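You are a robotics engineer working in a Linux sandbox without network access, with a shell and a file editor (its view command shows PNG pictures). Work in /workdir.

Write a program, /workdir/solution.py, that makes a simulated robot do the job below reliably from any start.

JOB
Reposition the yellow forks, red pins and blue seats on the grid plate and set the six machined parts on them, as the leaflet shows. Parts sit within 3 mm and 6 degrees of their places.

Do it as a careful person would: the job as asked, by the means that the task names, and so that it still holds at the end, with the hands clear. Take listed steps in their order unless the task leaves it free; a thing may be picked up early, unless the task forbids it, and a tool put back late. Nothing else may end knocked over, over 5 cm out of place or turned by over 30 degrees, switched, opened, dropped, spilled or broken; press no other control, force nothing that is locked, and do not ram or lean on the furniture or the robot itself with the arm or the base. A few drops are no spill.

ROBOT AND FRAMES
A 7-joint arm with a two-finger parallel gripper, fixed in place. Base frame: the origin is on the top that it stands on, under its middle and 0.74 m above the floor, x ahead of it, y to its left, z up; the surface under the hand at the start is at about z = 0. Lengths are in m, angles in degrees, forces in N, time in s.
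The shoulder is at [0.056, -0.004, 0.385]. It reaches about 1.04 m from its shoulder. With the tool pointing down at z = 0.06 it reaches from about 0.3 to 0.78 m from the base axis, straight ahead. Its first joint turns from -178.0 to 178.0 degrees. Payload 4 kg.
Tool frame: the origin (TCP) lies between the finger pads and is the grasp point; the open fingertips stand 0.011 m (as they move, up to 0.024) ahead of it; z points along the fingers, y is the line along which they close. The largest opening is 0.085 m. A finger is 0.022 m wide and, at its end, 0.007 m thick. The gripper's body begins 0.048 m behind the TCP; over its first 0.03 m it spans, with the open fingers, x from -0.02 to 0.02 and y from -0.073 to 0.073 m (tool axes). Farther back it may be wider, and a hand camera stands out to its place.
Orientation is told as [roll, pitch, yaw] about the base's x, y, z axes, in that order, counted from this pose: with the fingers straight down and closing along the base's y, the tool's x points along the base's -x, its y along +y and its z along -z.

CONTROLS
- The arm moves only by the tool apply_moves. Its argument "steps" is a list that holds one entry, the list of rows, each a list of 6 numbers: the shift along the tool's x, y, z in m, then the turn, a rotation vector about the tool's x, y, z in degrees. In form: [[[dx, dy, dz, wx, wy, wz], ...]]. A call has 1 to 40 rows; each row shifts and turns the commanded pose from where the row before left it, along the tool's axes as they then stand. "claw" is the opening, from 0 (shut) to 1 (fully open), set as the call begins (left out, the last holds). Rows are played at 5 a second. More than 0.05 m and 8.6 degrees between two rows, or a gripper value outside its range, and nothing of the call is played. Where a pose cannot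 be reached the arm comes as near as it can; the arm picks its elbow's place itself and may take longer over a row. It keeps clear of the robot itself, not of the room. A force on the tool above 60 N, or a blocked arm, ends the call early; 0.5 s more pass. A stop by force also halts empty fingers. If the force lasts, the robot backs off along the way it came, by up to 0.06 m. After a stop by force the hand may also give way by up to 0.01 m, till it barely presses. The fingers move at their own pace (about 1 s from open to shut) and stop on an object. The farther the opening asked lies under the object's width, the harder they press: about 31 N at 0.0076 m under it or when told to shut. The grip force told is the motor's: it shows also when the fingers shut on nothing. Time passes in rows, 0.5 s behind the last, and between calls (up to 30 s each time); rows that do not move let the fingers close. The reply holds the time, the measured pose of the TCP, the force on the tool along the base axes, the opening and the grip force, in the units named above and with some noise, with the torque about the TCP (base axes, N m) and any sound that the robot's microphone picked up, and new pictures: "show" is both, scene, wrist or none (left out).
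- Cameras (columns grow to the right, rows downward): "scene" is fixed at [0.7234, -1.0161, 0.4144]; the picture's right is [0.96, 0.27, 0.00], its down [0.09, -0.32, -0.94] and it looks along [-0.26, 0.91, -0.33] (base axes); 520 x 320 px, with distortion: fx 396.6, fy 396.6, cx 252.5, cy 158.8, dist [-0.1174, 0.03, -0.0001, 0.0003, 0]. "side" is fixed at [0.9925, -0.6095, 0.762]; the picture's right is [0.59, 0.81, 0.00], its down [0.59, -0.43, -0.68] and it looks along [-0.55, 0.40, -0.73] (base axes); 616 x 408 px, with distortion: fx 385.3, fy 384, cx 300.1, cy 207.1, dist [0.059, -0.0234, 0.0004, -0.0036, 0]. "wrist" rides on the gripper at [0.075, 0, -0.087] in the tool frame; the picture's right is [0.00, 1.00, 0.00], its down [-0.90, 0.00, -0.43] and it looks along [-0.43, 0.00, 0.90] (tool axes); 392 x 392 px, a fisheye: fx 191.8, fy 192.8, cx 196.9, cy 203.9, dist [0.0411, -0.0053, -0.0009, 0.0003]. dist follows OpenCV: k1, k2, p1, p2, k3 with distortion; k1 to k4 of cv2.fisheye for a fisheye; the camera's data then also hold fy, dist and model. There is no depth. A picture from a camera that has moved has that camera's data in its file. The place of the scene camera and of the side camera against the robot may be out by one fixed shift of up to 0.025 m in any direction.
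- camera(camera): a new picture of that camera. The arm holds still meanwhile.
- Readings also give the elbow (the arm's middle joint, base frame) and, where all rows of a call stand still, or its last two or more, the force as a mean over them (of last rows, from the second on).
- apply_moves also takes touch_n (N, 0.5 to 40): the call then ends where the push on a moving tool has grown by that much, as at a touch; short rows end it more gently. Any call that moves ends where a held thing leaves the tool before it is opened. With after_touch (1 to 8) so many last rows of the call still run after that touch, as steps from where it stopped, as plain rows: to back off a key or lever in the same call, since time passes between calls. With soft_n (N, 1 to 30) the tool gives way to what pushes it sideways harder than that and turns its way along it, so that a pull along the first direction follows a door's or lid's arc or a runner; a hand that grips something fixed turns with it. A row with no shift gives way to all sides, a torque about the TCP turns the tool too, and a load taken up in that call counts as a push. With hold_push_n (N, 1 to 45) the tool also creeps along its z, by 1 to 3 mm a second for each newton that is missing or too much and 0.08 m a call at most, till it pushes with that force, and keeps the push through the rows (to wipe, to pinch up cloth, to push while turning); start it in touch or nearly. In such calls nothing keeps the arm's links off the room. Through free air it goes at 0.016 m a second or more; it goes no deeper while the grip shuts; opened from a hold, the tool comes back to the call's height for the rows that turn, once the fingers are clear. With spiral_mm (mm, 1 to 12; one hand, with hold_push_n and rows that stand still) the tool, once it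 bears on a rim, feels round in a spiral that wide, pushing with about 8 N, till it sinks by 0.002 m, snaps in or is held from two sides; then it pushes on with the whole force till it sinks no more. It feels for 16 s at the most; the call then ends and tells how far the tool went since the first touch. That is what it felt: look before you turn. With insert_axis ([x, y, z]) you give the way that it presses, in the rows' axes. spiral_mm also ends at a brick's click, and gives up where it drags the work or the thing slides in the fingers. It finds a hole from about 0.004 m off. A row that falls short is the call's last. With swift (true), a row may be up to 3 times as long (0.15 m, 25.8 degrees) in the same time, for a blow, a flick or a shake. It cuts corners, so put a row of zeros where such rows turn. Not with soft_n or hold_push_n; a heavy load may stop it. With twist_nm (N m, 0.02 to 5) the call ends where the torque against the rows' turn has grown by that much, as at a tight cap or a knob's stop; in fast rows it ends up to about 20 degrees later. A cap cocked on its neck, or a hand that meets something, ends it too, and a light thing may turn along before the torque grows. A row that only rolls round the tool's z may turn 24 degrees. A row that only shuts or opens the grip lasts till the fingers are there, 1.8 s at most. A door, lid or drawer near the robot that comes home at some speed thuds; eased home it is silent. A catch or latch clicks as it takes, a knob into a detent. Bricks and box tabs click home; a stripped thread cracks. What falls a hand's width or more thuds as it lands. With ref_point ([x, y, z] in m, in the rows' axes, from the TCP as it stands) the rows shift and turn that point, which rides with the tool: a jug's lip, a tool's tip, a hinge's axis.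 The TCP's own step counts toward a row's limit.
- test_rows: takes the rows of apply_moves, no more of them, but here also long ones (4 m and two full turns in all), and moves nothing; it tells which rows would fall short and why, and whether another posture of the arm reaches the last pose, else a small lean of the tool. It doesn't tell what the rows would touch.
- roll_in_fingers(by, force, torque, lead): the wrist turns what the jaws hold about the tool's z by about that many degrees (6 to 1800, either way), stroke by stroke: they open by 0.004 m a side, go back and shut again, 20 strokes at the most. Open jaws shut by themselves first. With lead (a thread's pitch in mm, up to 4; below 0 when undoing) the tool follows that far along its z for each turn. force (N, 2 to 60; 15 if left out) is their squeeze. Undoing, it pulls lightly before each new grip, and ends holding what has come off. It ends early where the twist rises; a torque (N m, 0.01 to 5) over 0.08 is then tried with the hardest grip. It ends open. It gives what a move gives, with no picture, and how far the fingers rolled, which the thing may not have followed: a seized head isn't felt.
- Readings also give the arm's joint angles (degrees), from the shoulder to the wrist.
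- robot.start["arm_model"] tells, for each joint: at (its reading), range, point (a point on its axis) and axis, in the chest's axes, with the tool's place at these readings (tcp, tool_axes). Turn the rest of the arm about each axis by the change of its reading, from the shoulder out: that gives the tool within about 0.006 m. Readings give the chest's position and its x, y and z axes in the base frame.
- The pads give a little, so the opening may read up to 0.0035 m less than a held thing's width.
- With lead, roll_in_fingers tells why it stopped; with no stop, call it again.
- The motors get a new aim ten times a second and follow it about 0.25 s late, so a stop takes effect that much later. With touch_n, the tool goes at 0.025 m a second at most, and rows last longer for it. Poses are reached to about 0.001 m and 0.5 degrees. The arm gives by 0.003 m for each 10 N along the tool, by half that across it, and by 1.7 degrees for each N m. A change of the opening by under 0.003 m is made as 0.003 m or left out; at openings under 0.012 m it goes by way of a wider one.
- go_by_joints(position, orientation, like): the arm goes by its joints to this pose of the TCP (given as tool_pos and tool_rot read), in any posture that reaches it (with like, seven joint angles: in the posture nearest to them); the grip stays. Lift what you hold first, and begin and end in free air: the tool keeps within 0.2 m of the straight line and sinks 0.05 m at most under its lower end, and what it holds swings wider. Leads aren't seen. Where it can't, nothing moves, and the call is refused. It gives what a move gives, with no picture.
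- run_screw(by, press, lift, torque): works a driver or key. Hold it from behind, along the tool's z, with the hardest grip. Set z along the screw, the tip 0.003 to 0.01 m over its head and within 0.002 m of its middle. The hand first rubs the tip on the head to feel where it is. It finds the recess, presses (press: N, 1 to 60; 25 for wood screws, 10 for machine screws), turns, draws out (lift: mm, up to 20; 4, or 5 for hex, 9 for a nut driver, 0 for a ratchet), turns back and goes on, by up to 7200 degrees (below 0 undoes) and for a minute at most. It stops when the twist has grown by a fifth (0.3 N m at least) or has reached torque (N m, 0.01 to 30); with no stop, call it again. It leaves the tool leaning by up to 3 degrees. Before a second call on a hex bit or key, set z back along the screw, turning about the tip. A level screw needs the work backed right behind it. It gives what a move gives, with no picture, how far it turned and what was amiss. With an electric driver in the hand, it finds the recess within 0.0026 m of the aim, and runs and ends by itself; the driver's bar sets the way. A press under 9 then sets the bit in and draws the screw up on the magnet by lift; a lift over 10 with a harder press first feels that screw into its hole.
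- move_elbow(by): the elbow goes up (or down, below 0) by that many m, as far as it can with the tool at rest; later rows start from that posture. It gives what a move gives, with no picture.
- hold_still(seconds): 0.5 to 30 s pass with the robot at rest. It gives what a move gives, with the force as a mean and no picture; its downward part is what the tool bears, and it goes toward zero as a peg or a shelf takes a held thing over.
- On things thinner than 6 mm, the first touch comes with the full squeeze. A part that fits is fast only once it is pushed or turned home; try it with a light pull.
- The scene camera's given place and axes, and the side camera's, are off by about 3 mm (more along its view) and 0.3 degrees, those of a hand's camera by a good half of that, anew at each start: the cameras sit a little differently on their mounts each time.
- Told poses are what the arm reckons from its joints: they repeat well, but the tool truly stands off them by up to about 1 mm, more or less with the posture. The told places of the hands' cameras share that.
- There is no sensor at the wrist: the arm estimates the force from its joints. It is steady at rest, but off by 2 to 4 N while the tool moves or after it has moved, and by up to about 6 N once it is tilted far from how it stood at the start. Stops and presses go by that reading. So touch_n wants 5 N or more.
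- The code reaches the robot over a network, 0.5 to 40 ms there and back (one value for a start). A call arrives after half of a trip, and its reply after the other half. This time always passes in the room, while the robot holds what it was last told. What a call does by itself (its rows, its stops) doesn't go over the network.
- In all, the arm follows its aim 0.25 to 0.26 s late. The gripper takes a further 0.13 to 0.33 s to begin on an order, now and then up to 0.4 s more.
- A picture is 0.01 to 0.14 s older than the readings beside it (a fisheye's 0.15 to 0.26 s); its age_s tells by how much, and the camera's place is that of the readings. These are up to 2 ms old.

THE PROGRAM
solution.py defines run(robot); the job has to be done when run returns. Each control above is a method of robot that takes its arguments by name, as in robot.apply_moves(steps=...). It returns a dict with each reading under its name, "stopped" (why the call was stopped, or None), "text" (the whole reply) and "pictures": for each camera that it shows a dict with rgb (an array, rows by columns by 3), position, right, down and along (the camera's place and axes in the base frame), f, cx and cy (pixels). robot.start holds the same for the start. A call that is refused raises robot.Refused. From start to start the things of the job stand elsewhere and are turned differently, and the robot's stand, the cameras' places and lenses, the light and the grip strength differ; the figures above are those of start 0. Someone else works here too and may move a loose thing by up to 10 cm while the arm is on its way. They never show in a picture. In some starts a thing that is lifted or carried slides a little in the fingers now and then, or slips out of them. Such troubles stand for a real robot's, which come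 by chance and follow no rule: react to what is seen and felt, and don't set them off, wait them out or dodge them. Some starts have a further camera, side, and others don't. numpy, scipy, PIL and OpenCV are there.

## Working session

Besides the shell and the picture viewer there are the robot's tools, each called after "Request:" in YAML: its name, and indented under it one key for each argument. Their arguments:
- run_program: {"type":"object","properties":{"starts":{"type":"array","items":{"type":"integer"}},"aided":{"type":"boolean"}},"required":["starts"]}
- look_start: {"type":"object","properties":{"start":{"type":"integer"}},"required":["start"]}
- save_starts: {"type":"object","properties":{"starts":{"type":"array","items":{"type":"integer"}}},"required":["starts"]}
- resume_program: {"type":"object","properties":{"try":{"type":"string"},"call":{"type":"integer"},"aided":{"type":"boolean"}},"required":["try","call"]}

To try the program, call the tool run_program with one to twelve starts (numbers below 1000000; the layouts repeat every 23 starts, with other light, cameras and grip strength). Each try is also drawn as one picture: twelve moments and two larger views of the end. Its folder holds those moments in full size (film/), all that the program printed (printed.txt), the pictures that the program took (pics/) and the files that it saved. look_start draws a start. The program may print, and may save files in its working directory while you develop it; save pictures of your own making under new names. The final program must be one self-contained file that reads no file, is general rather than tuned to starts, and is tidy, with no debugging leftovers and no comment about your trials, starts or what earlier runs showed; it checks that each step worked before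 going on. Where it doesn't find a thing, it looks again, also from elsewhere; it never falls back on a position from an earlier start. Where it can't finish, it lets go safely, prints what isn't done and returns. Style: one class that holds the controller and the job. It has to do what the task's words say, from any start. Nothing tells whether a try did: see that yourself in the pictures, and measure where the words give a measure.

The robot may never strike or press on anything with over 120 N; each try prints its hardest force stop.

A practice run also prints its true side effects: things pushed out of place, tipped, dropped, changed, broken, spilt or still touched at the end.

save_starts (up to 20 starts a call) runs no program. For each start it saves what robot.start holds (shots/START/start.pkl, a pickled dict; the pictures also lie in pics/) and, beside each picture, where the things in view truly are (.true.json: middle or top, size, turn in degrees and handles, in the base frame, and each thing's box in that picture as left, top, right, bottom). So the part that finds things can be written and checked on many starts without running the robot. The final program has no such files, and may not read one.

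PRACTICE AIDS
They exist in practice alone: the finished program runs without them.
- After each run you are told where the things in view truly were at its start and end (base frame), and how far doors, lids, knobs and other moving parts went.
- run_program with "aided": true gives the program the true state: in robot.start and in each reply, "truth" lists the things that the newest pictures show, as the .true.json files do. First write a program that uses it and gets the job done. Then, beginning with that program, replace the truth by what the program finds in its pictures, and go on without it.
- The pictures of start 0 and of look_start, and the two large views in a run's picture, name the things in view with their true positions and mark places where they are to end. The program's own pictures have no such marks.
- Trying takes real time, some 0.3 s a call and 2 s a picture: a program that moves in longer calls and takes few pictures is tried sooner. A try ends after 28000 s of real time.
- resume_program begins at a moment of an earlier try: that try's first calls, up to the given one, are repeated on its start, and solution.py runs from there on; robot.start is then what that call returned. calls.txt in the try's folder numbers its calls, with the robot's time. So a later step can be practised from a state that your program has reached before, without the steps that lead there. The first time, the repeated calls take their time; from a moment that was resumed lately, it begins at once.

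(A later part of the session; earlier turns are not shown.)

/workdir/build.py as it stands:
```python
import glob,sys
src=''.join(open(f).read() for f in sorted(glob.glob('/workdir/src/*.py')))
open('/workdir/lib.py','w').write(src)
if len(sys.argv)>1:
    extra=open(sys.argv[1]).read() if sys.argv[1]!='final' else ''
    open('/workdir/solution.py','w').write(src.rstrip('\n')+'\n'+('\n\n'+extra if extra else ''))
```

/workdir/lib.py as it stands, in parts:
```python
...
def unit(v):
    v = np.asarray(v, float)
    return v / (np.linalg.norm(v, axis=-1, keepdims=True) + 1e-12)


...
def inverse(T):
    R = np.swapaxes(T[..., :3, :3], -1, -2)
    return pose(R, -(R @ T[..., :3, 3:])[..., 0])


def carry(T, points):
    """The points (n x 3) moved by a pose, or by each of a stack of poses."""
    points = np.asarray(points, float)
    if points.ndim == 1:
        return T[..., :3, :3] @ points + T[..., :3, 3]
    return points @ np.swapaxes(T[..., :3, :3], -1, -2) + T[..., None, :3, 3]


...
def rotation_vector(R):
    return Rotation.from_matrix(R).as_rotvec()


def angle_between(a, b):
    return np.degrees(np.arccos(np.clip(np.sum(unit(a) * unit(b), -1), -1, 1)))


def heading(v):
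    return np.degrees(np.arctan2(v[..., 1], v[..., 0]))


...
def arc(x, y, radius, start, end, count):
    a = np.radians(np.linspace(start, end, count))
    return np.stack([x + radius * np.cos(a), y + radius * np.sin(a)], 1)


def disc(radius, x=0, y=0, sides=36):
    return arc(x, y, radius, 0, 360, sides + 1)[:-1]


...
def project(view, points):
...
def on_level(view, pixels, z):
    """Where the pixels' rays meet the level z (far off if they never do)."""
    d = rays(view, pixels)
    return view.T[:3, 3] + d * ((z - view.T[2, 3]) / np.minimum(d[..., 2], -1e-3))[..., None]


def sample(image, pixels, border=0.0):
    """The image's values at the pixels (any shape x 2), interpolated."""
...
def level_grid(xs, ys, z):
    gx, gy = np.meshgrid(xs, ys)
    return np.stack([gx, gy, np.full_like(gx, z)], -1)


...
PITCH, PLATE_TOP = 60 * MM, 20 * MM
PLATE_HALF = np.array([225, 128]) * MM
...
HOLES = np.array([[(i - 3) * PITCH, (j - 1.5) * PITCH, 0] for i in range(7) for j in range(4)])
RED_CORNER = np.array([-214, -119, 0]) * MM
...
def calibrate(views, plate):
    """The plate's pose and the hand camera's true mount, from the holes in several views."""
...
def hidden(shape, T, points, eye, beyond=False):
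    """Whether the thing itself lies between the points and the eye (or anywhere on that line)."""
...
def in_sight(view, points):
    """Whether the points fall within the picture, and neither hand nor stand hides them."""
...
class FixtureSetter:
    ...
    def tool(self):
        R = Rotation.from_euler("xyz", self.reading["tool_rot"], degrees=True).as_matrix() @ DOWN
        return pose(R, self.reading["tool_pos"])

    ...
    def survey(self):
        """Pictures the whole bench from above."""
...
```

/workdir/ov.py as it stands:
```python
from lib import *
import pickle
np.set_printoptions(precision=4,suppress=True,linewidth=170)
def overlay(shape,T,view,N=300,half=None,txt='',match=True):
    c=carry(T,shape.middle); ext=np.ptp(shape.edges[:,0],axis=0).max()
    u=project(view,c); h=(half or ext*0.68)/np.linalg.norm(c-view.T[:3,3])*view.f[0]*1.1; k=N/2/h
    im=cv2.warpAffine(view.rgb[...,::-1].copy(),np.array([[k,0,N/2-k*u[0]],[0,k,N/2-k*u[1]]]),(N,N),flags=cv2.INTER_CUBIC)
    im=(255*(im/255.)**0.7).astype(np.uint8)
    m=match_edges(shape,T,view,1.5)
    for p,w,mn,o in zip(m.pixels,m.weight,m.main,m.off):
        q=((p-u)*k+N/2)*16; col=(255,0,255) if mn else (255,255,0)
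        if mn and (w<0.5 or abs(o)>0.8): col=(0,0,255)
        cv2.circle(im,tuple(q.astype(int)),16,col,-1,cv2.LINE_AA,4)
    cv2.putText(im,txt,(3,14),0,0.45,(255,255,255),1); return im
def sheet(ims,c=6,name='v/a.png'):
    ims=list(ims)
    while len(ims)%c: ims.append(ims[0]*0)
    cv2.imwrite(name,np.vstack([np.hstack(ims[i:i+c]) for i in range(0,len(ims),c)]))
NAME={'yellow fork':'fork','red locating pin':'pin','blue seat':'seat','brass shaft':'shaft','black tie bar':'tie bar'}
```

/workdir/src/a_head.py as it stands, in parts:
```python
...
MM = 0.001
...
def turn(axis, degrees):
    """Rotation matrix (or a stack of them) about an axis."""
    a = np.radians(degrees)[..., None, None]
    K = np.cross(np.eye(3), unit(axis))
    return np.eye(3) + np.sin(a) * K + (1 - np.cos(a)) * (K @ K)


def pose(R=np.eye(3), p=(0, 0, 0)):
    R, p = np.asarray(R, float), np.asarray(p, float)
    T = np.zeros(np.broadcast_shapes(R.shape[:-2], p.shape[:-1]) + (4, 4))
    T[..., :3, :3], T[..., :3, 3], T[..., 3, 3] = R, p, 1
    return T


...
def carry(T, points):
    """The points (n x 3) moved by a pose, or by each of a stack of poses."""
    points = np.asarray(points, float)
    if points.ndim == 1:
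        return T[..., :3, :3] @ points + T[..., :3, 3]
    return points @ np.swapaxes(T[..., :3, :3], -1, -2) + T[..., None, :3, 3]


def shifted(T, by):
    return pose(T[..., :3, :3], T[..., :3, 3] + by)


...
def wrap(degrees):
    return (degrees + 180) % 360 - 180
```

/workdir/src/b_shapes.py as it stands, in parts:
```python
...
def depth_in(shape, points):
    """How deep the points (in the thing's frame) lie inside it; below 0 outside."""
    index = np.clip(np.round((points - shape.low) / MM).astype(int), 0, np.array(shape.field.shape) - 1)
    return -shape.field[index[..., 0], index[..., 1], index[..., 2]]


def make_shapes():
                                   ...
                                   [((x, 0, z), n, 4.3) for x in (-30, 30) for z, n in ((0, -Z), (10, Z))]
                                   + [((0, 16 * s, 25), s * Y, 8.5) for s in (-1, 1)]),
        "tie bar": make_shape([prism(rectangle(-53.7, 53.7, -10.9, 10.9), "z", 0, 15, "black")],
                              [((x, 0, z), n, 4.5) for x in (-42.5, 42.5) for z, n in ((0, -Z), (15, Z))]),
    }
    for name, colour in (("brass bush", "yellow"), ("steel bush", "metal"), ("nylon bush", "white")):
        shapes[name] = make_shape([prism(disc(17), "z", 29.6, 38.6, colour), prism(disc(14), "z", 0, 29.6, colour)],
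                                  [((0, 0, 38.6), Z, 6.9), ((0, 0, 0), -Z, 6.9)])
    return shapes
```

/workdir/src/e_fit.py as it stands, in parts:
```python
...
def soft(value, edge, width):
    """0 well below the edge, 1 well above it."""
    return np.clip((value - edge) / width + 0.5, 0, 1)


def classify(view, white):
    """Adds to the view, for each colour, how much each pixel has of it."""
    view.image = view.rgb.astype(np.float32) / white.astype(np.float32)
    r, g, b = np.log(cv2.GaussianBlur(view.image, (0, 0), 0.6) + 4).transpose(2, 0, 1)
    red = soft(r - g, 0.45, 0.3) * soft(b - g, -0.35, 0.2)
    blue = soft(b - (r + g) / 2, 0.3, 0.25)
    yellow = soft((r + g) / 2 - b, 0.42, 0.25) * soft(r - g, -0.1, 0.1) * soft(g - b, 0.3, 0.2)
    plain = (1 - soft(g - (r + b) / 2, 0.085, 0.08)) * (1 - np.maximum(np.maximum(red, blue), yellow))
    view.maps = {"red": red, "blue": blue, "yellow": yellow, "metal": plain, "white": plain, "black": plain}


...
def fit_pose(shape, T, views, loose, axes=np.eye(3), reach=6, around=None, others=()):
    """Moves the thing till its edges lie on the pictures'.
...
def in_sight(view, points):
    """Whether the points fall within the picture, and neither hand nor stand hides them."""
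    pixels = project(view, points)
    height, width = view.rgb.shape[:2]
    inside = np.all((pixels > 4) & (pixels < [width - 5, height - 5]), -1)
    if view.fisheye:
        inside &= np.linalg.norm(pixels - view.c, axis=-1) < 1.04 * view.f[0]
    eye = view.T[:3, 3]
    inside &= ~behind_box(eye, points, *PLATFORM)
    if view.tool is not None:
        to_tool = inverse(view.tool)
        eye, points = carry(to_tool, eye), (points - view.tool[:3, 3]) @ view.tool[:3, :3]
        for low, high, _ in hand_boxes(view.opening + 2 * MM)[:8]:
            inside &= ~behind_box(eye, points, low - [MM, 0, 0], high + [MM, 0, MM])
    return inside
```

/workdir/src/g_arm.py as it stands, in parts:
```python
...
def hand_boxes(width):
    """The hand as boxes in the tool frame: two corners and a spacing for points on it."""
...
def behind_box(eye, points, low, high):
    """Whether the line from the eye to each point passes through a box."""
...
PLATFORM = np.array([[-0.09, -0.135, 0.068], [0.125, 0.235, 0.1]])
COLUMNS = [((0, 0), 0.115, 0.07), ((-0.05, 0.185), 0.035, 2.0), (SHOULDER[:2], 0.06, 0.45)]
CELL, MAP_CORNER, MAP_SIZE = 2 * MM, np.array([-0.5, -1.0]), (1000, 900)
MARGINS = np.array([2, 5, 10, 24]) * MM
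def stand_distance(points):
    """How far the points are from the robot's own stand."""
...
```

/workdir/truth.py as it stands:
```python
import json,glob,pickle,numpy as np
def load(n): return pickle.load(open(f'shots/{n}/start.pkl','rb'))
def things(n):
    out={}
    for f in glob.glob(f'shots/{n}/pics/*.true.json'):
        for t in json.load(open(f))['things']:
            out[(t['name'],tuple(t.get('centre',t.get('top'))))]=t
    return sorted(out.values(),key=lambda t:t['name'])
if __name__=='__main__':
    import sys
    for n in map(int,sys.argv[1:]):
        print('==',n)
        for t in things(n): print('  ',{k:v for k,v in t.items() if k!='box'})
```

```bash
cd /workdir && cat > sv.py <<'E'
from ov import *
import glob,os
from truth import things as truth_things
def raw(n):
    pl,vs=pickle.load(open(glob.glob(f'runs/0[01][019]_start{n}/survey.pkl')[0],'rb'))
    return pl,[Record(**v) for v in vs]
def loadsv(n):
    f=f'cache/sv{n}.pkl'
    if not os.path.exists(f):
        pl,vs=raw(n)
        p=next((T for T in map(find_plate,vs) if T is not None),None)
        pl2,mount=calibrate(vs,pl if p is None else p)
        os.makedirs('cache',exist_ok=True); pickle.dump((pl2,mount,p is None),open(f,'wb'))
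    pl,mount,miss=pickle.load(open(f,'rb')); _,vs=raw(n)
    for v in vs: v.T=v.told@mount
    return pl,vs,mount
E
python3 - <<'E'
from sv import *
import time
for n in range(23):
    t=time.time(); pl,vs,mount=loadsv(n)
    g=carry(pl,level_grid(np.arange(-.4,.4,.01),np.arange(-.3,.18,.01),0).reshape(-1,3)); loc=carry(inverse(pl),g)
    onp=np.all(abs(loc[:,:2])<PLATE_HALF-0.02,1); off=np.any(abs(loc[:,:2])>PLATE_HALF+0.03,1); g[off,2]=0
    P=[];B=[]
    for v in vs:
        s=in_sight(v,g); c=sample(v.rgb.astype(np.float32),project(v,g))
        P.append(c[s&onp]); B.append(c[s&off])
    f=lambda c:np.median(np.log(c+4)-np.log(c+4)[:,1:2],0)[[0,2]]
    p=f(np.concatenate(P)); b=f(np.concatenate(B))
    print(n,pl[:3,3].round(4),round(float(heading(pl[:3,0])),2),(mount[:3,3]*1e3).round(1),np.degrees(rotation_vector(mount[:3,:3])).round(2),'pl',p.round(2),'bench',(b-p).round(2),np.median(np.concatenate(P)).round(),np.median(np.concatenate(B)[:,1]).round(),'%.1f'%(time.time()-t))
E
```

```text
0 [ 0.5557 -0.1518  0.0199] -44.99 [ 0.3  1.1 -0.8] [0.11 0.21 0.14] pl [-0.01 -0.02] bench [-0.16 -0.15] 127.0 117.0 1.1
1 [ 0.45  -0.135  0.02 ] 179.99 [-0.1  0.7  0.9] [-0.06  0.   -0.03] pl [ 0.07 -0.1 ] bench [-0.17 -0.15] 136.0 134.0 1.0
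2 [0.45   0.1646 0.0199] -179.97 [ 1.2 -1.3 -2. ] [-0.19 -0.06 -0.13] pl [-0.02 -0.02] bench [-0.16 -0.15] 116.0 116.0 1.0
3 [0.4001 0.2147 0.02  ] 180.0 [-0.5  0.2  0.6] [0.16 0.06 0.1 ] pl [ 0.04 -0.07] bench [-0.16 -0.14] 136.0 139.0 0.7
4 [0.4499 0.2143 0.02  ] 179.94 [2.5 1.3 0.9] [ 0.03  0.01 -0.02] pl [ 0.04 -0.05] bench [-0.16 -0.15] 138.0 136.0 1.6
5 [0.4998 0.2853 0.02  ] 0.09 [ 1.7  2.2 -0.9] [-0.04  0.09  0.02] pl [0.02 0.07] bench [-0.15 -0.14] 156.0 144.0 0.5
6 [0.6    0.1861 0.0199] 0.15 [ 1.9  1.1 -1.8] [-0.    0.21 -0.04] pl [-0.   -0.03] bench [-0.15 -0.14] 170.0 158.0 1.6
7 [0.5547 0.1526 0.0199] -134.99 [ 2.6  1.9 -1.5] [-0.17 -0.02  0.  ] pl [-0.01 -0.06] bench [-0.17 -0.15] 114.0 123.0 0.8
8 [ 0.5502 -0.1647  0.02  ] 0.02 [ 1.  -0.1  0.5] [-0.16  0.05  0.17] pl [-0.05 -0.01] bench [-0.15 -0.14] 160.0 164.0 1.0
9 [0.5999 0.2848 0.0199] -0.03 [1.2 1.2 0.1] [-0.14 -0.04 -0.03] pl [-0.03  0.01] bench [-0.16 -0.13] 152.0 149.0 1.8
10 [0.5    0.1153 0.02  ] 180.0 [ 0.6  0.9 -1. ] [-0.04  0.12 -0.02] pl [ 0.02 -0.08] bench [-0.15 -0.15] 159.0 161.0 1.9
11 [0.5    0.1652 0.02  ] 179.98 [0.5 0.  0.3] [0.01 0.02 0.06] pl [-0.02 -0.05] bench [-0.17 -0.15] 124.0 127.0 0.8
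12 [0.4005 0.2146 0.0199] 179.94 [-0.2  2.1 -1.5] [-0.14 -0.11  0.01] pl [-0.01  0.02] bench [-0.17 -0.15] 128.0 126.0 0.9
13 [0.4498 0.1647 0.0199] -179.96 [ 0.6  3.8 -0.7] [-0.18  0.18  0.04] pl [ 0.02 -0.01] bench [-0.16 -0.15] 135.0 125.0 1.0
14 [0.4501 0.215  0.0199] 179.98 [ 1.4 -0.4 -1.9] [-0.08  0.14  0.05] pl [-0.03 -0.01] bench [-0.16 -0.14] 152.0 159.0 1.6
15 [0.3501 0.1655 0.0199] -179.98 [ 0.5  0.5 -1.7] [ 0.04  0.01 -0.17] pl [ 0.01 -0.06] bench [-0.17 -0.15] 139.0 151.0 0.8
16 [0.4995 0.1151 0.0199] 179.99 [-1.5  2.  -1.2] [-0.02 -0.04 -0.06] pl [-0. -0.] bench [-0.15 -0.13] 155.0 156.0 1.4
17 [0.5002 0.2853 0.02  ] -0.03 [0.5 1.4 3.9] [ 0.07 -0.09 -0.16] pl [-0.05  0.01] bench [-0.16 -0.15] 135.0 135.0 1.7
18 [ 0.5545 -0.1523  0.02  ] -45.07 [0.9 0.1 0.7] [-0.05  0.12  0.12] pl [-0.02  0.02] bench [-0.16 -0.15] 128.0 120.0 0.9
19 [0.5498 0.2349 0.02  ] 0.0 [1.  0.8 0.9] [ 0.04 -0.12 -0.08] pl [ 0.07 -0.07] bench [-0.16 -0.15] 130.0 132.0 0.5
20 [0.4505 0.2153 0.02  ] -179.91 [0.1 0.8 0.3] [-0.02  0.13 -0.11] pl [ 0.01 -0.03] bench [-0.16 -0.15] 133.0 132.0 0.9
21 [0.4995 0.1644 0.02  ] 179.95 [-0.5  1.1  0.9] [-0.05 -0.06  0.07] pl [-0.    0.02] bench [-0.16 -0.14] 144.0 140.0 0.5
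22 [0.3999 0.2146 0.0199] -179.96 [ 1.3 -0.  -1.8] [ 0.18 -0.15 -0.06] pl [ 0.02 -0.04] bench [-0.16 -0.15] 130.0 124.0 1.3
```

```bash
cd /workdir && cat > src/f_find.py <<'E'
# ---------------------------------------------------------------- finding things

COUNTS = {"fork": 2, "shaft": 1, "seat": 3, "pin": 4, "brass bush": 1, "tie bar": 1, "nylon bush": 1,
          "pillow block": 1, "steel bush": 1}
ROUND = ("pin", "seat", "brass bush", "steel bush", "nylon bush")
LYING = {"fork": [(0, 0), (8, 0), (-8, 0), (-56, 0), (-66, 0), (-90, 0), (56, 0), (66, 0), (113, 0), (0, 90), (0, -90)],
         "pin": [(0, 0), (90, 0)], "seat": [(0, 0), (90, 0), (180, 0)], "shaft": [(0, 0)],
         "pillow block": [(0, 0), (90, 0), (0, 90), (0, 125)], "tie bar": [(0, 0), (90, 0)],
         **{bush: [(0, 0), (84, 0), (180, 0)] for bush in ROUND[2:]}}
SHANK = 13 * MM
LEAFLET_WIDTH, LEAFLET_HEIGHT, LEAFLET_SLOPE = 0.42, 0.27, 2.0
BENCH = np.array([[-0.68, -0.41], [0.68, 0.40]])


def white_balance(views, plate):
    """The colour cast of the camera, from the grey plate."""
    points = carry(plate, HOLES[:23] + [PITCH / 2, 0, 0])
    colours = np.concatenate([sample(v.rgb.astype(np.float32), project(v, points))[in_sight(v, points)] for v in views])
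    return np.exp(np.median(np.log(colours + 4) - np.log(colours + 4).mean(1, keepdims=True), 0))


def find_leaflet(views, plate):
    """The pose of the middle of the leaflet's foot: the line where the bench stops showing."""
    along = np.arange(-0.4, 0.4, 4 * MM)
    behind = np.arange(0.135, 0.32, MM)
    best, foot = -1, None
    for angle in np.arange(-9, 9.1, 0.75):
        frame = plate @ pose(turn(Z, angle), -PLATE_TOP * Z)
        grid = carry(frame, level_grid(along, behind, 0))
        bench = np.max([sample(v.maps["bench"] * v.usable, project(v, grid)) for v in views], 0)
        step = (bench[:-8] + bench[2:-6] - bench[6:-2] - bench[8:]) / 2
        fit = cv2.blur(step, (round(LEAFLET_WIDTH / (4 * MM)), 1), borderType=cv2.BORDER_CONSTANT)
        _, top, _, (i, j) = cv2.minMaxLoc(fit)
        if top > best:
            best, foot = top, frame @ pose(p=[along[i], behind[j + 4], 0])
    return foot if best > 0.3 else None


def wall_heights(points, plate, leaflet):
    """How high the leaflet and the bench's back stand over the points."""
    local = carry(inverse(leaflet), points)
    lean = np.minimum(local[..., 1] * LEAFLET_SLOPE + 6 * MM, LEAFLET_HEIGHT)
    under = (abs(local[..., 0]) < LEAFLET_WIDTH / 2 + 8 * MM) & (local[..., 1] > -MM)
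    return np.where(carry(inverse(plate), points)[..., 1] > BENCH[1, 1], 1.0, lean * under).astype(np.float32)


def weigh(view, plate, leaflet):
    """Adds to the view, for each colour, what each pixel says for a thing being there and how much it counts."""
    pixels = np.moveaxis(np.mgrid[:view.rgb.shape[1], :view.rgb.shape[0]].T, -1, -1)
    ground = on_level(view, pixels, 0)
    low, top = (carry(inverse(plate), p)[..., :2] for p in (ground, on_level(view, pixels, PLATE_TOP)))
    over = [np.all(abs(p) < PLATE_HALF + 4 * MM, -1) for p in (low, top)]
    face = np.all(abs(top) < PLATE_HALF - 24 * MM, -1)
    hole = np.linalg.norm((top + HOLES[0, :2] + PITCH / 2) % PITCH - PITCH / 2, axis=-1) < 11 * MM
    bench = np.all((low > BENCH[0]) & (low < BENCH[1]), -1) & (wall_heights(ground, plate, leaflet) == 0)
    bench &= ~over[0] & ~over[1] & (stand_distance(ground) > 0.01)
    grey = view.image.mean(2)
    usual = cv2.medianBlur(np.clip(grey, 0, 255).astype(np.uint8), 61).astype(np.float32)
    level = np.log((grey + 6) / (usual + 6))
    odd = np.where(face, soft(abs(level), 0.15, 0.15), 1) * view.maps["metal"]
    counts = view.usable * (bench + 0.6 * (face & ~hole))
    corner = np.linalg.norm(top - RED_CORNER[:2], axis=-1) < 22 * MM
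    says = {"red": (view.maps["red"], view.usable * ~corner), "blue": (view.maps["blue"], view.usable),
            "yellow": (view.maps["yellow"], view.usable),
            "black": (odd * (1 - soft(level, -0.45, 0.3)), counts), "white": (odd * soft(level, -0.05, 0.4), counts),
            "metal": (odd * soft(level, -0.6, 0.3), counts)}
    view.evidence = {colour: np.dstack([share * weight, weight]).astype(np.float32) for colour, (share, weight) in says.items()}


def colour_share(views, colour, points):
    """How much the views agree that the points have the colour."""
    total = np.zeros(points.shape[:-1] + (2,), np.float32) + [0.04, 0.2]
    for view in views:
        near = 0.1 / np.sum((points - view.T[:3, 3]) ** 2, -1, keepdims=True)
        total += sample(view.evidence[colour], project(view, points)) * np.minimum(near, 3)
    return total[..., 0] / total[..., 1]


def colour_spots(views, colour, middle, reach):
    """Places within reach of a point where something of the colour seems to be."""
    xs, ys = (np.arange(m - reach, m + reach, 5 * MM) for m in middle[:2])
    share = np.max([colour_share(views, colour, level_grid(xs, ys, z)) for z in (0.012, 0.025, 0.038, 0.055)], 0)
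    share = cv2.GaussianBlur(share, (0, 0), 1.2)
    peak = (share == cv2.dilate(share, np.ones((9, 9), np.uint8))) & (share > 0.3)
    return level_grid(xs, ys, 0)[peak][np.argsort(-share[peak])[:14]]


def resting(kind, shape):
    """Every way in which the thing may lie at the origin, with points in it and round it."""
    ways = []
    for roll, pitch in LYING[kind]:
        R = turn(Y, pitch) @ turn(X, roll)
        at = shape.skin @ R.T
        T = pose(R, -np.r_[(R @ shape.middle)[:2], at[:, 2].min()])
        at, inner = carry(T, shape.skin), carry(T, shape.inner)
        if shape.colour == "metal":
            inner = np.array([[*p[:2], at[np.hypot(*(at - p)[:, :2].T) < 6 * MM, 2].max() - MM] for p in inner])
        ring = np.c_[arc(0, 0, 1, 0, 360, 25)[:-1], np.zeros(24)]
        outer = at[np.argmax(at @ ring.T, 0)] + ring * 6 * MM
        yaws = [0] if kind in ROUND and roll % 180 == 0 else np.arange(0, 360 if kind in ("fork", *ROUND) else 180, 15)
        spins = pose(turn(Z, np.array(yaws)))
        ways.append(Record(T=spins @ T, inner=carry(spins, inner), outer=carry(spins, outer), upright=roll == pitch == 0))
    return ways


def guesses(kind, shape, views, spot, plate):
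    """The likeliest poses of the thing near a spot, going by colour alone."""
    cell, size = 3 * MM, np.ptp(shape.skin, axis=0).max()
    slack = int(max(size * 0.3, 12 * MM) / cell)
    half = slack + int((size * 0.7 + 8 * MM) / cell)
    side = np.arange(-half, half + 1) * cell
    volume = np.stack([colour_share(views, shape.colour, level_grid(side, side, z * cell) + spot)
                       for z in range(int((size + PLATE_TOP) / cell) + 3)])
    strides = np.array([1, len(side), len(side) ** 2])
    shifts = level_grid(*[np.arange(-slack, slack + 1)] * 2, 0).reshape(-1, 3)
    local = abs(carry(inverse(plate), spot + shifts * cell)[:, :2]) - PLATE_HALF
    on_plate = local.max(1) < 0
    found = []
    for way in shape.ways:
        for level in (0, PLATE_TOP, PLATE_TOP - SHANK)[:2 + (way.upright and kind in ("fork", "pin", "seat"))]:
            places = shifts[on_plate if level else local.max(1) > -0.02 * (kind == "fork")]
            if len(places):
                starts = (places + [half, half, 0]).astype(int) @ strides
                inner, outer = (volume.ravel()[starts[:, None, None] + np.round((p + level * Z) / cell).astype(int) @ strides]
                                .mean(2) for p in (way.inner, way.outer))
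                score = inner - 0.6 * outer
                i, j = np.unravel_index(np.argmax(score), score.shape)
                found.append((score[i, j], shifted(way.T[j], spot + places[i] * cell + level * Z)))
    return sorted(found, key=lambda f: -f[0])


E
python3 - <<'E'
s=open('/workdir/src/e_fit.py').read()
s=s.replace('''    plain = (1 - soft(g - (r + b) / 2, 0.085, 0.08)) * (1 - np.maximum(np.maximum(red, blue), yellow))
    view.maps = {"red": red, "blue": blue, "yellow": yellow, "metal": plain, "white": plain, "black": plain}
''','''    dull = 1 - np.maximum(np.maximum(red, blue), yellow)
    bench = soft(g - (r + b) / 2, 0.085, 0.08) * dull
    view.maps = {"red": red, "blue": blue, "yellow": yellow, "bench": bench,
                 **dict.fromkeys(("metal", "white", "black"), dull - bench)}
    height, width = r.shape
    usable = in_sight(view, on_level(view, np.mgrid[1:width:3, 1:height:3].T, PLATE_TOP))
    view.usable = cv2.resize(cv2.erode(usable.astype(np.float32), np.ones((3, 3), np.uint8)), (width, height))
''')
s=s.replace("eye, points = carry(to_tool, eye), (points - view.tool[:3, 3]) @ view.tool[:3, :3]","eye, points = carry(to_tool, eye), carry(to_tool, points)")
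s=s.replace("hand_boxes(view.opening + 2 * MM)[:8]","hand_boxes(view.opening + 2 * MM)[:9]")
s=s.replace("    inside &= ~behind_box(eye, points, *PLATFORM)\n","    for low, high in STAND_BOXES:\n        inside &= ~behind_box(eye, points, low, high)\n")
open('/workdir/src/e_fit.py','w').write(s)
s=open('/workdir/src/g_arm.py').read()
s=s.replace("CELL, MAP_CORNER","STAND_BOXES = [PLATFORM] + [np.array([[x - r, y - r, 0.07], [x + r, y + r, top]]) for (x, y), r, top in COLUMNS[1:]]\nCELL, MAP_CORNER")
open('/workdir/src/g_arm.py','w').write(s)
s=open('/workdir/src/a_head.py').read()
s=s.replace('''    if points.ndim == 1:
''','''    if T.ndim == 2:
        return points @ T[:3, :3].T + T[:3, 3]
    if points.ndim == 1:
''')
open('/workdir/src/a_head.py','w').write(s)
s=open('/workdir/src/f_find.py').read()
s=s.replace("np.moveaxis(np.mgrid[:view.rgb.shape[1], :view.rgb.shape[0]].T, -1, -1)","np.mgrid[:view.rgb.shape[1], :view.rgb.shape[0]].T")
open('/workdir/src/f_find.py','w').write(s)
E
python3 build.py; rm -f v/a.png; python3 - <<'E'
from sv import *
import time
ims=[]
for n in range(23):
    pl,vs,mount=loadsv(n); t=time.time()
    w=white_balance(vs,pl)
    for v in vs: classify(v,w)
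    t1=time.time(); lf=find_leaflet(vs,pl); t2=time.time()
    tr=[x for x in truth_things(n) if x['name']=='leaflet']
    print(n,w.round(2),'%.1f %.1f'%(t1-t,t2-t1),end=' ')
    if tr: print((carry(inverse(lf),tr[0]['centre'])*1e3).round(), round(wrap(heading(lf[:3,0])-tr[0]['yaw']),1),tr[0]['size'],tr[0]['tilt'])
    else: print(carry(inverse(pl),lf[:3,3]))
    if n in (3,6):
        for v in vs: weigh(v,pl,lf)
        g=carry(pl,level_grid(np.arange(-.55,.55,.003),np.arange(.35,-.4,-.003),0))
        for z in (0.012,0.036):
            g[...,2]=z
            sh={c:colour_share(vs,c,g) for c in ('red','blue','yellow','black','white','metal')}
            ims.append((np.dstack([sh['blue'],sh['yellow'],np.maximum(sh['red'],sh['yellow'])])*255).astype(np.uint8))
            ims.append((np.dstack([sh['black'],sh['white'],sh['metal']])*255).astype(np.uint8))
sheet(ims,4)
E
```

```text
0 [1.   1.01 0.99] 0.3 0.6 [ 0.0126  0.2107 -0.02  ]
1 [1.08 1.01 0.92] 0.3 0.6 [ -0.  95. 133.] -0.0 [0.42, 0.193, 0.265] 0
2 [0.99 1.01 0.99] 0.3 0.6 [  1.  96. 133.] 0.0 [0.42, 0.193, 0.265] 0
3 [1.05 1.01 0.94] 0.3 0.7 [ -1.  95. 133.] 0.2 [0.42, 0.193, 0.265] 0
4 [1.05 1.   0.96] 0.4 0.8 [ 0.0149  0.2075 -0.02  ]
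5 [0.99 0.97 1.04] 0.3 0.7 [  3.  95. 133.] 0.3 [0.42, 0.193, 0.265] 0
6 [1.01 1.01 0.98] 0.3 0.7 [ 0.012  0.229 -0.02 ]
7 [1.01 1.02 0.96] 0.4 0.7 [ 0.0345  0.1926 -0.02  ]
8 [0.97 1.02 1.01] 0.4 0.5 [ 0.0984  0.2114 -0.02  ]
9 [0.98 1.01 1.01] 0.2 0.6 [ 0.1244  0.2113 -0.02  ]
10 [1.04 1.02 0.94] 0.3 0.5 [ 0.1054  0.2085 -0.02  ]
11 [1.   1.02 0.98] 0.3 0.6 [  1.  96. 133.] -0.3 [0.42, 0.193, 0.265] 0
12 [0.99 1.   1.02] 0.3 0.6 [ -1.  95. 133.] -0.3 [0.42, 0.193, 0.265] 0
13 [1.02 1.   0.99] 0.3 0.6 [ 0.0269  0.2217 -0.02  ]
14 [0.98 1.01 1.  ] 0.3 0.6 [ 0.0865  0.2188 -0.02  ]
15 [1.02 1.02 0.96] 0.3 0.5 [ 0.0054  0.1981 -0.02  ]
16 [1. 1. 1.] 0.3 0.5 [-0.0424  0.1971 -0.02  ]
17 [0.96 1.01 1.03] 0.3 0.5 [ 0.0836  0.2102 -0.02  ]
18 [0.98 1.   1.02] 0.3 0.4 [ -2.  96. 133.] 0.4 [0.42, 0.193, 0.265] 0
19 [1.07 1.   0.94] 0.3 0.5 [ 0.1184  0.1448 -0.02  ]
20 [1.02 1.01 0.98] 0.3 0.6 [-0.1374  0.2065 -0.02  ]
21 [0.99 0.99 1.01] 0.3 0.5 [ -0.  94. 133.] -0.3 [0.42, 0.193, 0.265] 0
22 [1.02 1.01 0.97] 0.3 0.5 [  0.  95. 133.] -0.2 [0.42, 0.193, 0.265] 0
```

View /workdir/v/a.png

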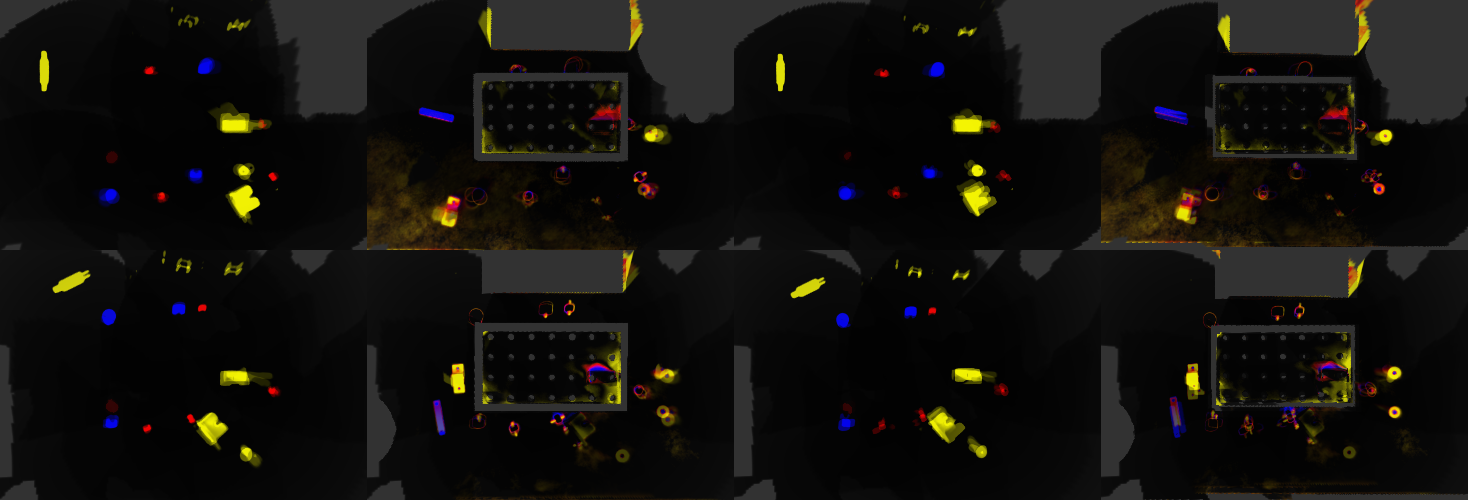

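```bash
cd /workdir && python3 - <<'E'
s=open('/workdir/src/e_fit.py').read()
s=s.replace('''    bench = soft(g - (r + b) / 2, 0.085, 0.08) * dull
''','''    green = g - (r + b) / 2
    bench = soft(green / np.clip(local_mean(green, (green > 0.06) * dull, 12), 0.08, 0.16), 0.55, 0.45) * dull
''')
s=s.replace('''def classify(view, white):''','''def local_mean(values, weights, spread_):
    """At each pixel, the weighted mean of the values round it."""
    small = cv2.resize(np.dstack([values * weights, weights]).astype(np.float32), None, fx=0.25, fy=0.25,
                       interpolation=cv2.INTER_AREA)
    both = cv2.resize(cv2.GaussianBlur(small, (0, 0), spread_ / 4) + 1e-3 * cv2.GaussianBlur(small, (0, 0), spread_),
                      values.shape[::-1])
    return both[..., 0] / (both[..., 1] + 1e-9)


def classify(view, white):''').replace("spread_","sigma")
open('/workdir/src/e_fit.py','w').write(s)
s=open('/workdir/src/f_find.py').read()
s=s.replace('''    usual = cv2.medianBlur(np.clip(grey, 0, 255).astype(np.uint8), 61).astype(np.float32)
''','''    bare = face & ~hole & (view.usable * view.maps["metal"] > 0.5)
    filled = np.clip(np.where(bare, grey, local_mean(grey, bare, 10)), 0, 255).astype(np.uint8)
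    usual = np.where(face, cv2.medianBlur(filled, 51), local_mean(grey, view.maps["bench"], 25))
''')
s+='''def best_views(views, point, count=3):
    """The views that show a point best."""
    seeing = [v for v in views if sample(v.usable, project(v, point[None]))[0] > 0.5]
    return sorted(seeing, key=lambda v: np.linalg.norm(v.T[:3, 3] - point) ** 2 / (v.T[2, 3] - point[2]))[:count]


def overlap(shape, T, other):
    """Whether a thing at the pose T would be inside another."""
    return depth_in(other.shape, carry(inverse(other.T) @ T, shape.skin)).max() > 3 * MM or \\
        np.linalg.norm(carry(T, shape.middle) - carry(other.T, other.shape.middle)) < 15 * MM


def candidates(kind, shape, views, spot, plate):
    """What the thing's pose may be near a spot, each with the merit of its colour and its edges."""
    views = best_views(views, spot + 0.025 * Z, 4)
    options = guesses(kind, shape, views, spot, plate)
    found = []
    for score, T in options[:4 if kind == "fork" else 3]:
        if score > max(0.25, options[0][0] - 0.2):
            tilt = 8 if kind == "fork" else 2
            T, quality = fit_pose(shape, T, views[:3], (4, 4, 1.5, tilt, tilt, 10), reach=4)
            found.append(Record(kind=kind, shape=shape, T=T, quality=quality, score=score))
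    return found


'''
open('/workdir/src/f_find.py','w').write(s)
s=open('/workdir/src/b_shapes.py').read()
s=s.replace('''    return shapes
''','''    for kind, shape in shapes.items():
        shape.ways = resting(kind, shape)
    return shapes
''')
open('/workdir/src/b_shapes.py','w').write(s)
E
python3 build.py; cat >> sv.py <<'E'
SH=make_shapes()
def prep(n):
    pl,vs,mount=loadsv(n); w=white_balance(vs,pl)
    for v in vs: classify(v,w)
    lf=find_leaflet(vs,pl)
    for v in vs: weigh(v,pl,lf)
    return pl,vs,lf
def tr(n): return [dict(t,kind=NAME.get(t['name'],t['name'])) for t in truth_things(n) if NAME.get(t['name'],t['name']) in COUNTS]
E
cat > t3.py <<'E'
from sv import *
import time,sys
out={}
for n in map(int,sys.argv[1:]):
    pl,vs,lf=prep(n); t=time.time(); spots={}; C=[]
    for kind in COUNTS:
        sh=SH[kind]
        if sh.colour not in spots: spots[sh.colour]=[s for s in colour_spots(vs,sh.colour,pl[:3,3],0.6) if wall_heights(s,pl,lf)<0.02]
        for s in spots[sh.colour]: C+=candidates(kind,sh,vs,s,pl)
    print(n,{k:len(v) for k,v in spots.items()},len(C),'%.1f'%(time.time()-t))
    pickle.dump([(c.kind,c.T,c.quality,c.score) for c in C],open(f'cache/c{n}.pkl','wb'))
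E
export OMP_NUM_THREADS=1 OPENBLAS_NUM_THREADS=1; python3 t3.py 3 6
```

```text
3 {'yellow': 4, 'blue': 3, 'red': 4, 'black': 5, 'white': 4, 'metal': 12} 88 12.1
6 {'yellow': 4, 'blue': 3, 'red': 4, 'black': 6, 'white': 12, 'metal': 12} 88 9.5
```

```bash
cd /workdir && export OMP_NUM_THREADS=1 OPENBLAS_NUM_THREADS=1; (python3 t3.py $(seq 0 2 22) > /dev/null & python3 t3.py $(seq 1 2 21) >/dev/null; wait); cat > t4.py <<'E'
from sv import *
from collections import defaultdict
st=defaultdict(list)
for n in range(23):
    C=pickle.load(open(f'cache/c{n}.pkl','rb')); TT=tr(n); pl,_,_=loadsv(n)
    for kind in COUNTS:
        cs=[(carry(T,SH[k].middle),T,q,s) for k,T,q,s in C if k==kind]
        ts=[t for t in TT if t['kind']==kind]
        if len(ts)<COUNTS[kind]: continue
        for t in ts:
            near=[c for c in cs if np.linalg.norm(c[0][:2]-t['centre'][:2])<0.02]
            if not near: print('MISS',n,kind,t['centre']); continue
            b=max(near,key=lambda c:c[2]+c[3]); e=np.linalg.norm(b[0]-t['centre'])*1e3; tl=angle_between(b[1][:3,2],Z)
            st[kind].append((b[2],b[3],e))
            if e>3 or abs(tl-t['tilt'])>6 or b[2]<0.4: print('bad',n,kind,t['centre'],t['tilt'],'err',((b[0]-t['centre'])*1e3).round(),round(tl),'q %.2f s %.2f'%(b[2],b[3]))
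        far=[c for c in cs if all(np.linalg.norm(c[0][:2]-t['centre'][:2])>=0.02 for t in ts)]
        if far:
            b=max(far,key=lambda c:c[2]+c[3]); at=min(TT,key=lambda t:np.linalg.norm(b[0][:2]-t['centre'][:2]))
            st[kind+' false'].append((b[2],b[3],b[2]+b[3]))
for k,v in st.items():
    v=np.array(v); print(k,len(v),'q',np.percentile(v[:,0],[0,50,100]).round(2),'s',np.percentile(v[:,1],[0,50,100]).round(2),'e',np.percentile(v[:,2],[50,100]).round(2))
E
python3 t4.py
```

```text
bad 0 seat [0.373, -0.198, 0.019] 90 err [-8. -9. -1.] 89 q 0.65 s 0.82
bad 1 pin [0.644, -0.323, 0.012] 90 err [-0.  5.  0.] 90 q 0.61 s 0.80
bad 2 seat [0.689, 0.012, 0.019] 90 err [  6. -11.  -0.] 90 q 0.59 s 0.80
bad 3 seat [0.618, 0.446, 0.018] 0 err [-5.  2.  1.] 90 q 0.38 s 0.80
bad 3 seat [0.364, 0.379, 0.019] 90 err [ 0. 12. -0.] 90 q 0.51 s 0.81
bad 3 pin [0.132, 0.393, 0.012] 90 err [ 3.  2. -0.] 91 q 0.48 s 0.85
bad 3 tie bar [0.743, 0.208, 0.008] 0 err [ 0.  1. -1.] 90 q 0.59 s 0.85
bad 4 seat [0.653, 0.051, 0.019] 90 err [ -1. -14.   0.] 91 q 0.64 s 0.83
bad 4 pin [0.175, 0.166, 0.012] 90 err [ 4. -1. -1.] 90 q 0.54 s 0.78
bad 5 seat [0.462, 0.449, 0.019] 90 err [ 1. 13. -1.] 91 q 0.55 s 0.83
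bad 5 pin [0.225, 0.171, 0.012] 90 err [ 5.  0. -1.] 91 q 0.42 s 0.78
bad 5 pin [0.378, 0.104, 0.012] 90 err [0. 5. 0.] 90 q 0.44 s 0.80
bad 6 seat [0.582, 0.349, 0.019] 90 err [ 0. 13. -1.] 90 q 0.56 s 0.84
bad 6 pin [0.655, 0.364, 0.012] 90 err [ 0. -5. -1.] 91 q 0.44 s 0.79
bad 6 steel bush [0.928, 0.052, 0.02] 0 err [ 3.  1. -2.] 2 q 0.49 s 0.76
bad 7 seat [0.825, 0.191, 0.019] 90 err [10. -9. -2.] 91 q 0.56 s 0.82
bad 8 seat [0.331, -0.004, 0.019] 90 err [-1. 13. -0.] 90 q 0.66 s 0.81
bad 8 seat [0.669, -0.002, 0.019] 88 err [ 1. 12. -0.] 91 q 0.62 s 0.84
bad 8 seat [0.61, -0.135, 0.025] 0 err [ 0.  1. 13.] 180 q 0.86 s 0.79
bad 9 fork [0.98, 0.1, 0.018] 90 err [-2. -1. -7.] 118 q 0.43 s 0.72
bad 9 seat [0.738, 0.446, 0.019] 88 err [-1. 12. -0.] 92 q 0.59 s 0.85
bad 10 seat [0.497, -0.049, 0.019] 90 err [  0. -12.  -0.] 90 q 0.58 s 0.84
bad 11 seat [0.453, -0.004, 0.019] 90 err [  1. -13.  -0.] 90 q 0.59 s 0.84
bad 11 pin [0.506, -0.001, 0.012] 90 err [-0.  6. -1.] 90 q 0.51 s 0.84
bad 11 pin [0.637, -0.007, 0.012] 90 err [-0.  6. -0.] 90 q 0.55 s 0.85
bad 12 seat [0.266, 0.047, 0.019] 90 err [  2. -13.  -0.] 90 q 0.55 s 0.79
bad 13 seat [0.57, 0.195, 0.025] 0 err [-0. -0. 13.] 180 q 0.87 s 0.77
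bad 13 seat [0.278, -0.001, 0.019] 90 err [  1. -13.  -1.] 90 q 0.62 s 0.84
bad 14 tie bar [0.886, 0.101, 0.008] 0 err [-7. -1.  2.] 87 q 0.46 s 0.60
bad 14 pillow block [0.905, 0.307, 0.022] 0 err [ 3.  2. -3.] 3 q 0.64 s 0.73
bad 15 seat [0.415, 0.004, 0.019] 90 err [ -0. -12.  -0.] 90 q 0.66 s 0.84
bad 16 seat [0.588, 0.279, 0.019] 90 err [-1. 13. -0.] 90 q 0.61 s 0.83
bad 16 pin [0.299, -0.073, 0.012] 90 err [-2.  5. -0.] 92 q 0.51 s 0.84
bad 17 seat [0.335, 0.445, 0.019] 90 err [ 2. 13. -1.] 90 q 0.61 s 0.82
bad 17 pin [0.537, 0.472, 0.012] 90 err [-1.  1. -1.] 90 q 0.37 s 0.80
bad 18 seat [0.484, 0.135, 0.019] 90 err [-7. 10. -1.] 90 q 0.59 s 0.79
bad 19 seat [0.291, 0.255, 0.019] 88 err [-13.   1.  -0.] 91 q 0.54 s 0.80
bad 20 seat [0.602, 0.386, 0.019] 90 err [-0. 13.  0.] 90 q 0.62 s 0.82
bad 20 pin [0.528, 0.04, 0.012] 90 err [2. 6. 0.] 91 q 0.52 s 0.85
bad 21 seat [0.76, 0.168, 0.019] 88 err [12. -0.  0.] 90 q 0.60 s 0.86
bad 21 pin [0.695, -0.019, 0.012] 90 err [-1.  5.  0.] 91 q 0.55 s 0.83
bad 22 seat [0.363, 0.052, 0.019] 90 err [  0. -13.  -1.] 91 q 0.57 s 0.83
bad 22 seat [0.519, 0.044, 0.019] 90 err [  0. -12.  -1.] 90 q 0.55 s 0.83
bad 22 pin [0.328, 0.396, 0.012] 90 err [-0. -6. -0.] 89 q 0.44 s 0.76
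fork 46 q [0.43 0.66 0.83] s [0.65 0.83 0.89] e [0.79 7.29]
fork false 23 q [0.16 0.24 0.33] s [0.41 0.58 0.71] e [0.82 0.99]
shaft 23 q [0.52 0.65 0.77] s [0.67 0.78 0.82] e [1.16 2.84]
shaft false 23 q [0.11 0.14 0.25] s [0.67 0.72 0.76] e [0.87 0.98]
seat 69 q [0.38 0.65 0.89] s [0.64 0.8  0.86] e [ 1.28 14.11]
pin 92 q [0.37 0.68 0.89] s [0.55 0.77 0.86] e [0.94 6.17]
brass bush 23 q [0.53 0.7  0.83] s [0.38 0.73 0.86] e [1.11 2.29]
brass bush false 23 q [0.16 0.27 0.36] s [0.63 0.7  0.77] e [0.98 1.09]
tie bar 23 q [0.46 0.78 0.91] s [0.31 0.64 0.85] e [1.25 7.2 ]
nylon bush 23 q [0.49 0.75 0.91] s [0.43 0.64 0.76] e [0.82 2.55]
nylon bush false 23 q [0.21 0.51 0.72] s [0.35 0.57 0.78] e [1.06 1.25]
pillow block 23 q [0.47 0.65 0.92] s [0.67 0.78 0.88] e [1.03 4.15]
pillow block false 23 q [0.14 0.25 0.4 ] s [0.44 0.54 0.7 ] e [0.81 1.06]
steel bush 23 q [0.42 0.55 0.72] s [0.73 0.78 0.83] e [1.34 3.88]
steel bush false 23 q [0.49 0.75 0.91] s [0.58 0.77 0.84] e [1.52 1.68]
tie bar false 5 q [0.12 0.23 0.48] s [0.25 0.27 0.38] e [0.5  0.83]
```

```bash
cd /workdir && cat > t5.py <<'E'
from sv import *
for n in range(23):
    pl,vs,lf=prep(n); C=pickle.load(open(f'cache/c{n}.pkl','rb')); TT=tr(n); line=''
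    for kind in ('nylon bush','steel bush'):
        t=[t for t in TT if t['kind']==kind][0]; sh=SH[kind]
        T=max([(q+s,i,T) for i,(k,T,q,s) in enumerate(C) if k==kind and np.linalg.norm(T[:2,3]-t['centre'][:2])<0.02])[2]
        T=pose(p=t['centre']-np.array([0,0,0.0195]))
        top=carry(T,np.c_[disc(12,sides=12),np.full(12,38.6)]*MM); side=carry(T,np.r_[np.c_[disc(14,sides=24),np.full(24,10)],np.c_[disc(14,sides=24),np.full(24,18)]]*MM)
        tb=[];sp=[];sb=[]
        for v in best_views(vs,T[:3,3],4):
            grey=v.image.mean(2); us=local_mean(grey,v.maps['bench'],25); lev=np.log((grey+6)/(us+6)).astype(np.float32)
            tb.append(np.median(sample(lev,project(v,top))))
            vis=~hidden(sh,T,side,v.T[:3,3])&(np.sum(unit((side-T[:3,3])*[1,1,0])*unit((v.T[:3,3]-side)*[1,1,0]),1)>0.5)
            sp+=list(sample(v.maps['metal'],project(v,side[vis]))); sb+=list(sample(lev,project(v,side[vis])))
        line+=' | top %5.2f %5.2f side %d %.2f %5.2f'%(min(tb),max(tb),len(sp),np.mean(sp),np.mean(sb))
    print(n,line)
E
python3 t5.py 2>&1 | grep -v -i warn
```

```text
0  | top  0.49  0.64 side 60 0.89  0.15 | top  0.20  0.78 side 59 0.25 -0.46
1  | top  0.63  0.71 side 46 0.87  0.01 | top  0.16  0.52 side 44 0.05 -0.43
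2  | top  0.82  0.87 side 58 0.98  0.23 | top  0.10  0.85 side 44 0.26 -0.42
3  | top  0.60  0.66 side 60 0.95  0.40 | top -0.31 -0.01 side 30 0.24 -0.32
4  | top  0.61  0.69 side 60 0.64 -0.09 | top -0.05  0.24 side 49 0.05 -0.47
5  | top  0.52  0.53 side 44 0.81 -0.04 | top  0.13  0.14 side 27 0.04 -0.37
6  | top  0.45  0.49 side 58 0.55 -0.09 | top -0.08  0.26 side 60 0.02 -0.49
7  | top  0.62  0.67 side 48 0.83  0.26 | top  0.01  0.29 side 56 0.33 -0.40
8  | top  0.50  0.56 side 60 0.70 -0.02 | top -0.03  0.47 side 58 0.01 -0.49
9  | top  0.53  0.59 side 58 0.83 -0.17 | top -0.14  0.30 side 40 0.08 -0.45
10  | top  0.66  0.73 side 40 0.98  0.29 | top -0.47  0.09 side 42 0.00 -0.38
11  | top  0.58  0.62 side 35 0.53 -0.14 | top  0.06  0.29 side 47 0.40 -0.41
12  | top  0.51  0.60 side 33 0.75 -0.16 | top -0.03  0.75 side 57 0.12 -0.42
13  | top  0.76  0.81 side 44 0.97  0.25 | top -0.13  0.66 side 45 0.01 -0.53
14  | top  0.53  0.63 side 60 0.54 -0.13 | top  0.18  0.38 side 48 0.00 -0.40
15  | top  0.62  0.64 side 46 0.99  0.53 | top -0.33 -0.22 side 46 0.00 -0.37
16  | top  0.53  0.69 side 52 0.69 -0.17 | top  0.01  0.36 side 44 0.03 -0.42
17  | top  0.54  0.56 side 27 0.74 -0.07 | top -0.13  0.21 side 59 0.00 -0.44
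18  | top  0.57  0.62 side 48 0.58 -0.16 | top -0.07  0.17 side 62 0.01 -0.49
19  | top  0.00  0.64 side 54 0.95 -0.05 | top  0.09  0.62 side 25 0.03 -0.54
20  | top  0.71  0.72 side 46 0.94  0.23 | top -0.67  0.12 side 44 0.03 -0.26
21  | top  0.58  0.63 side 44 0.73 -0.15 | top  0.25  0.33 side 46 0.13 -0.51
22  | top  0.62  0.71 side 48 0.88  0.14 | top -0.07  0.49 side 48 0.00 -0.47
```

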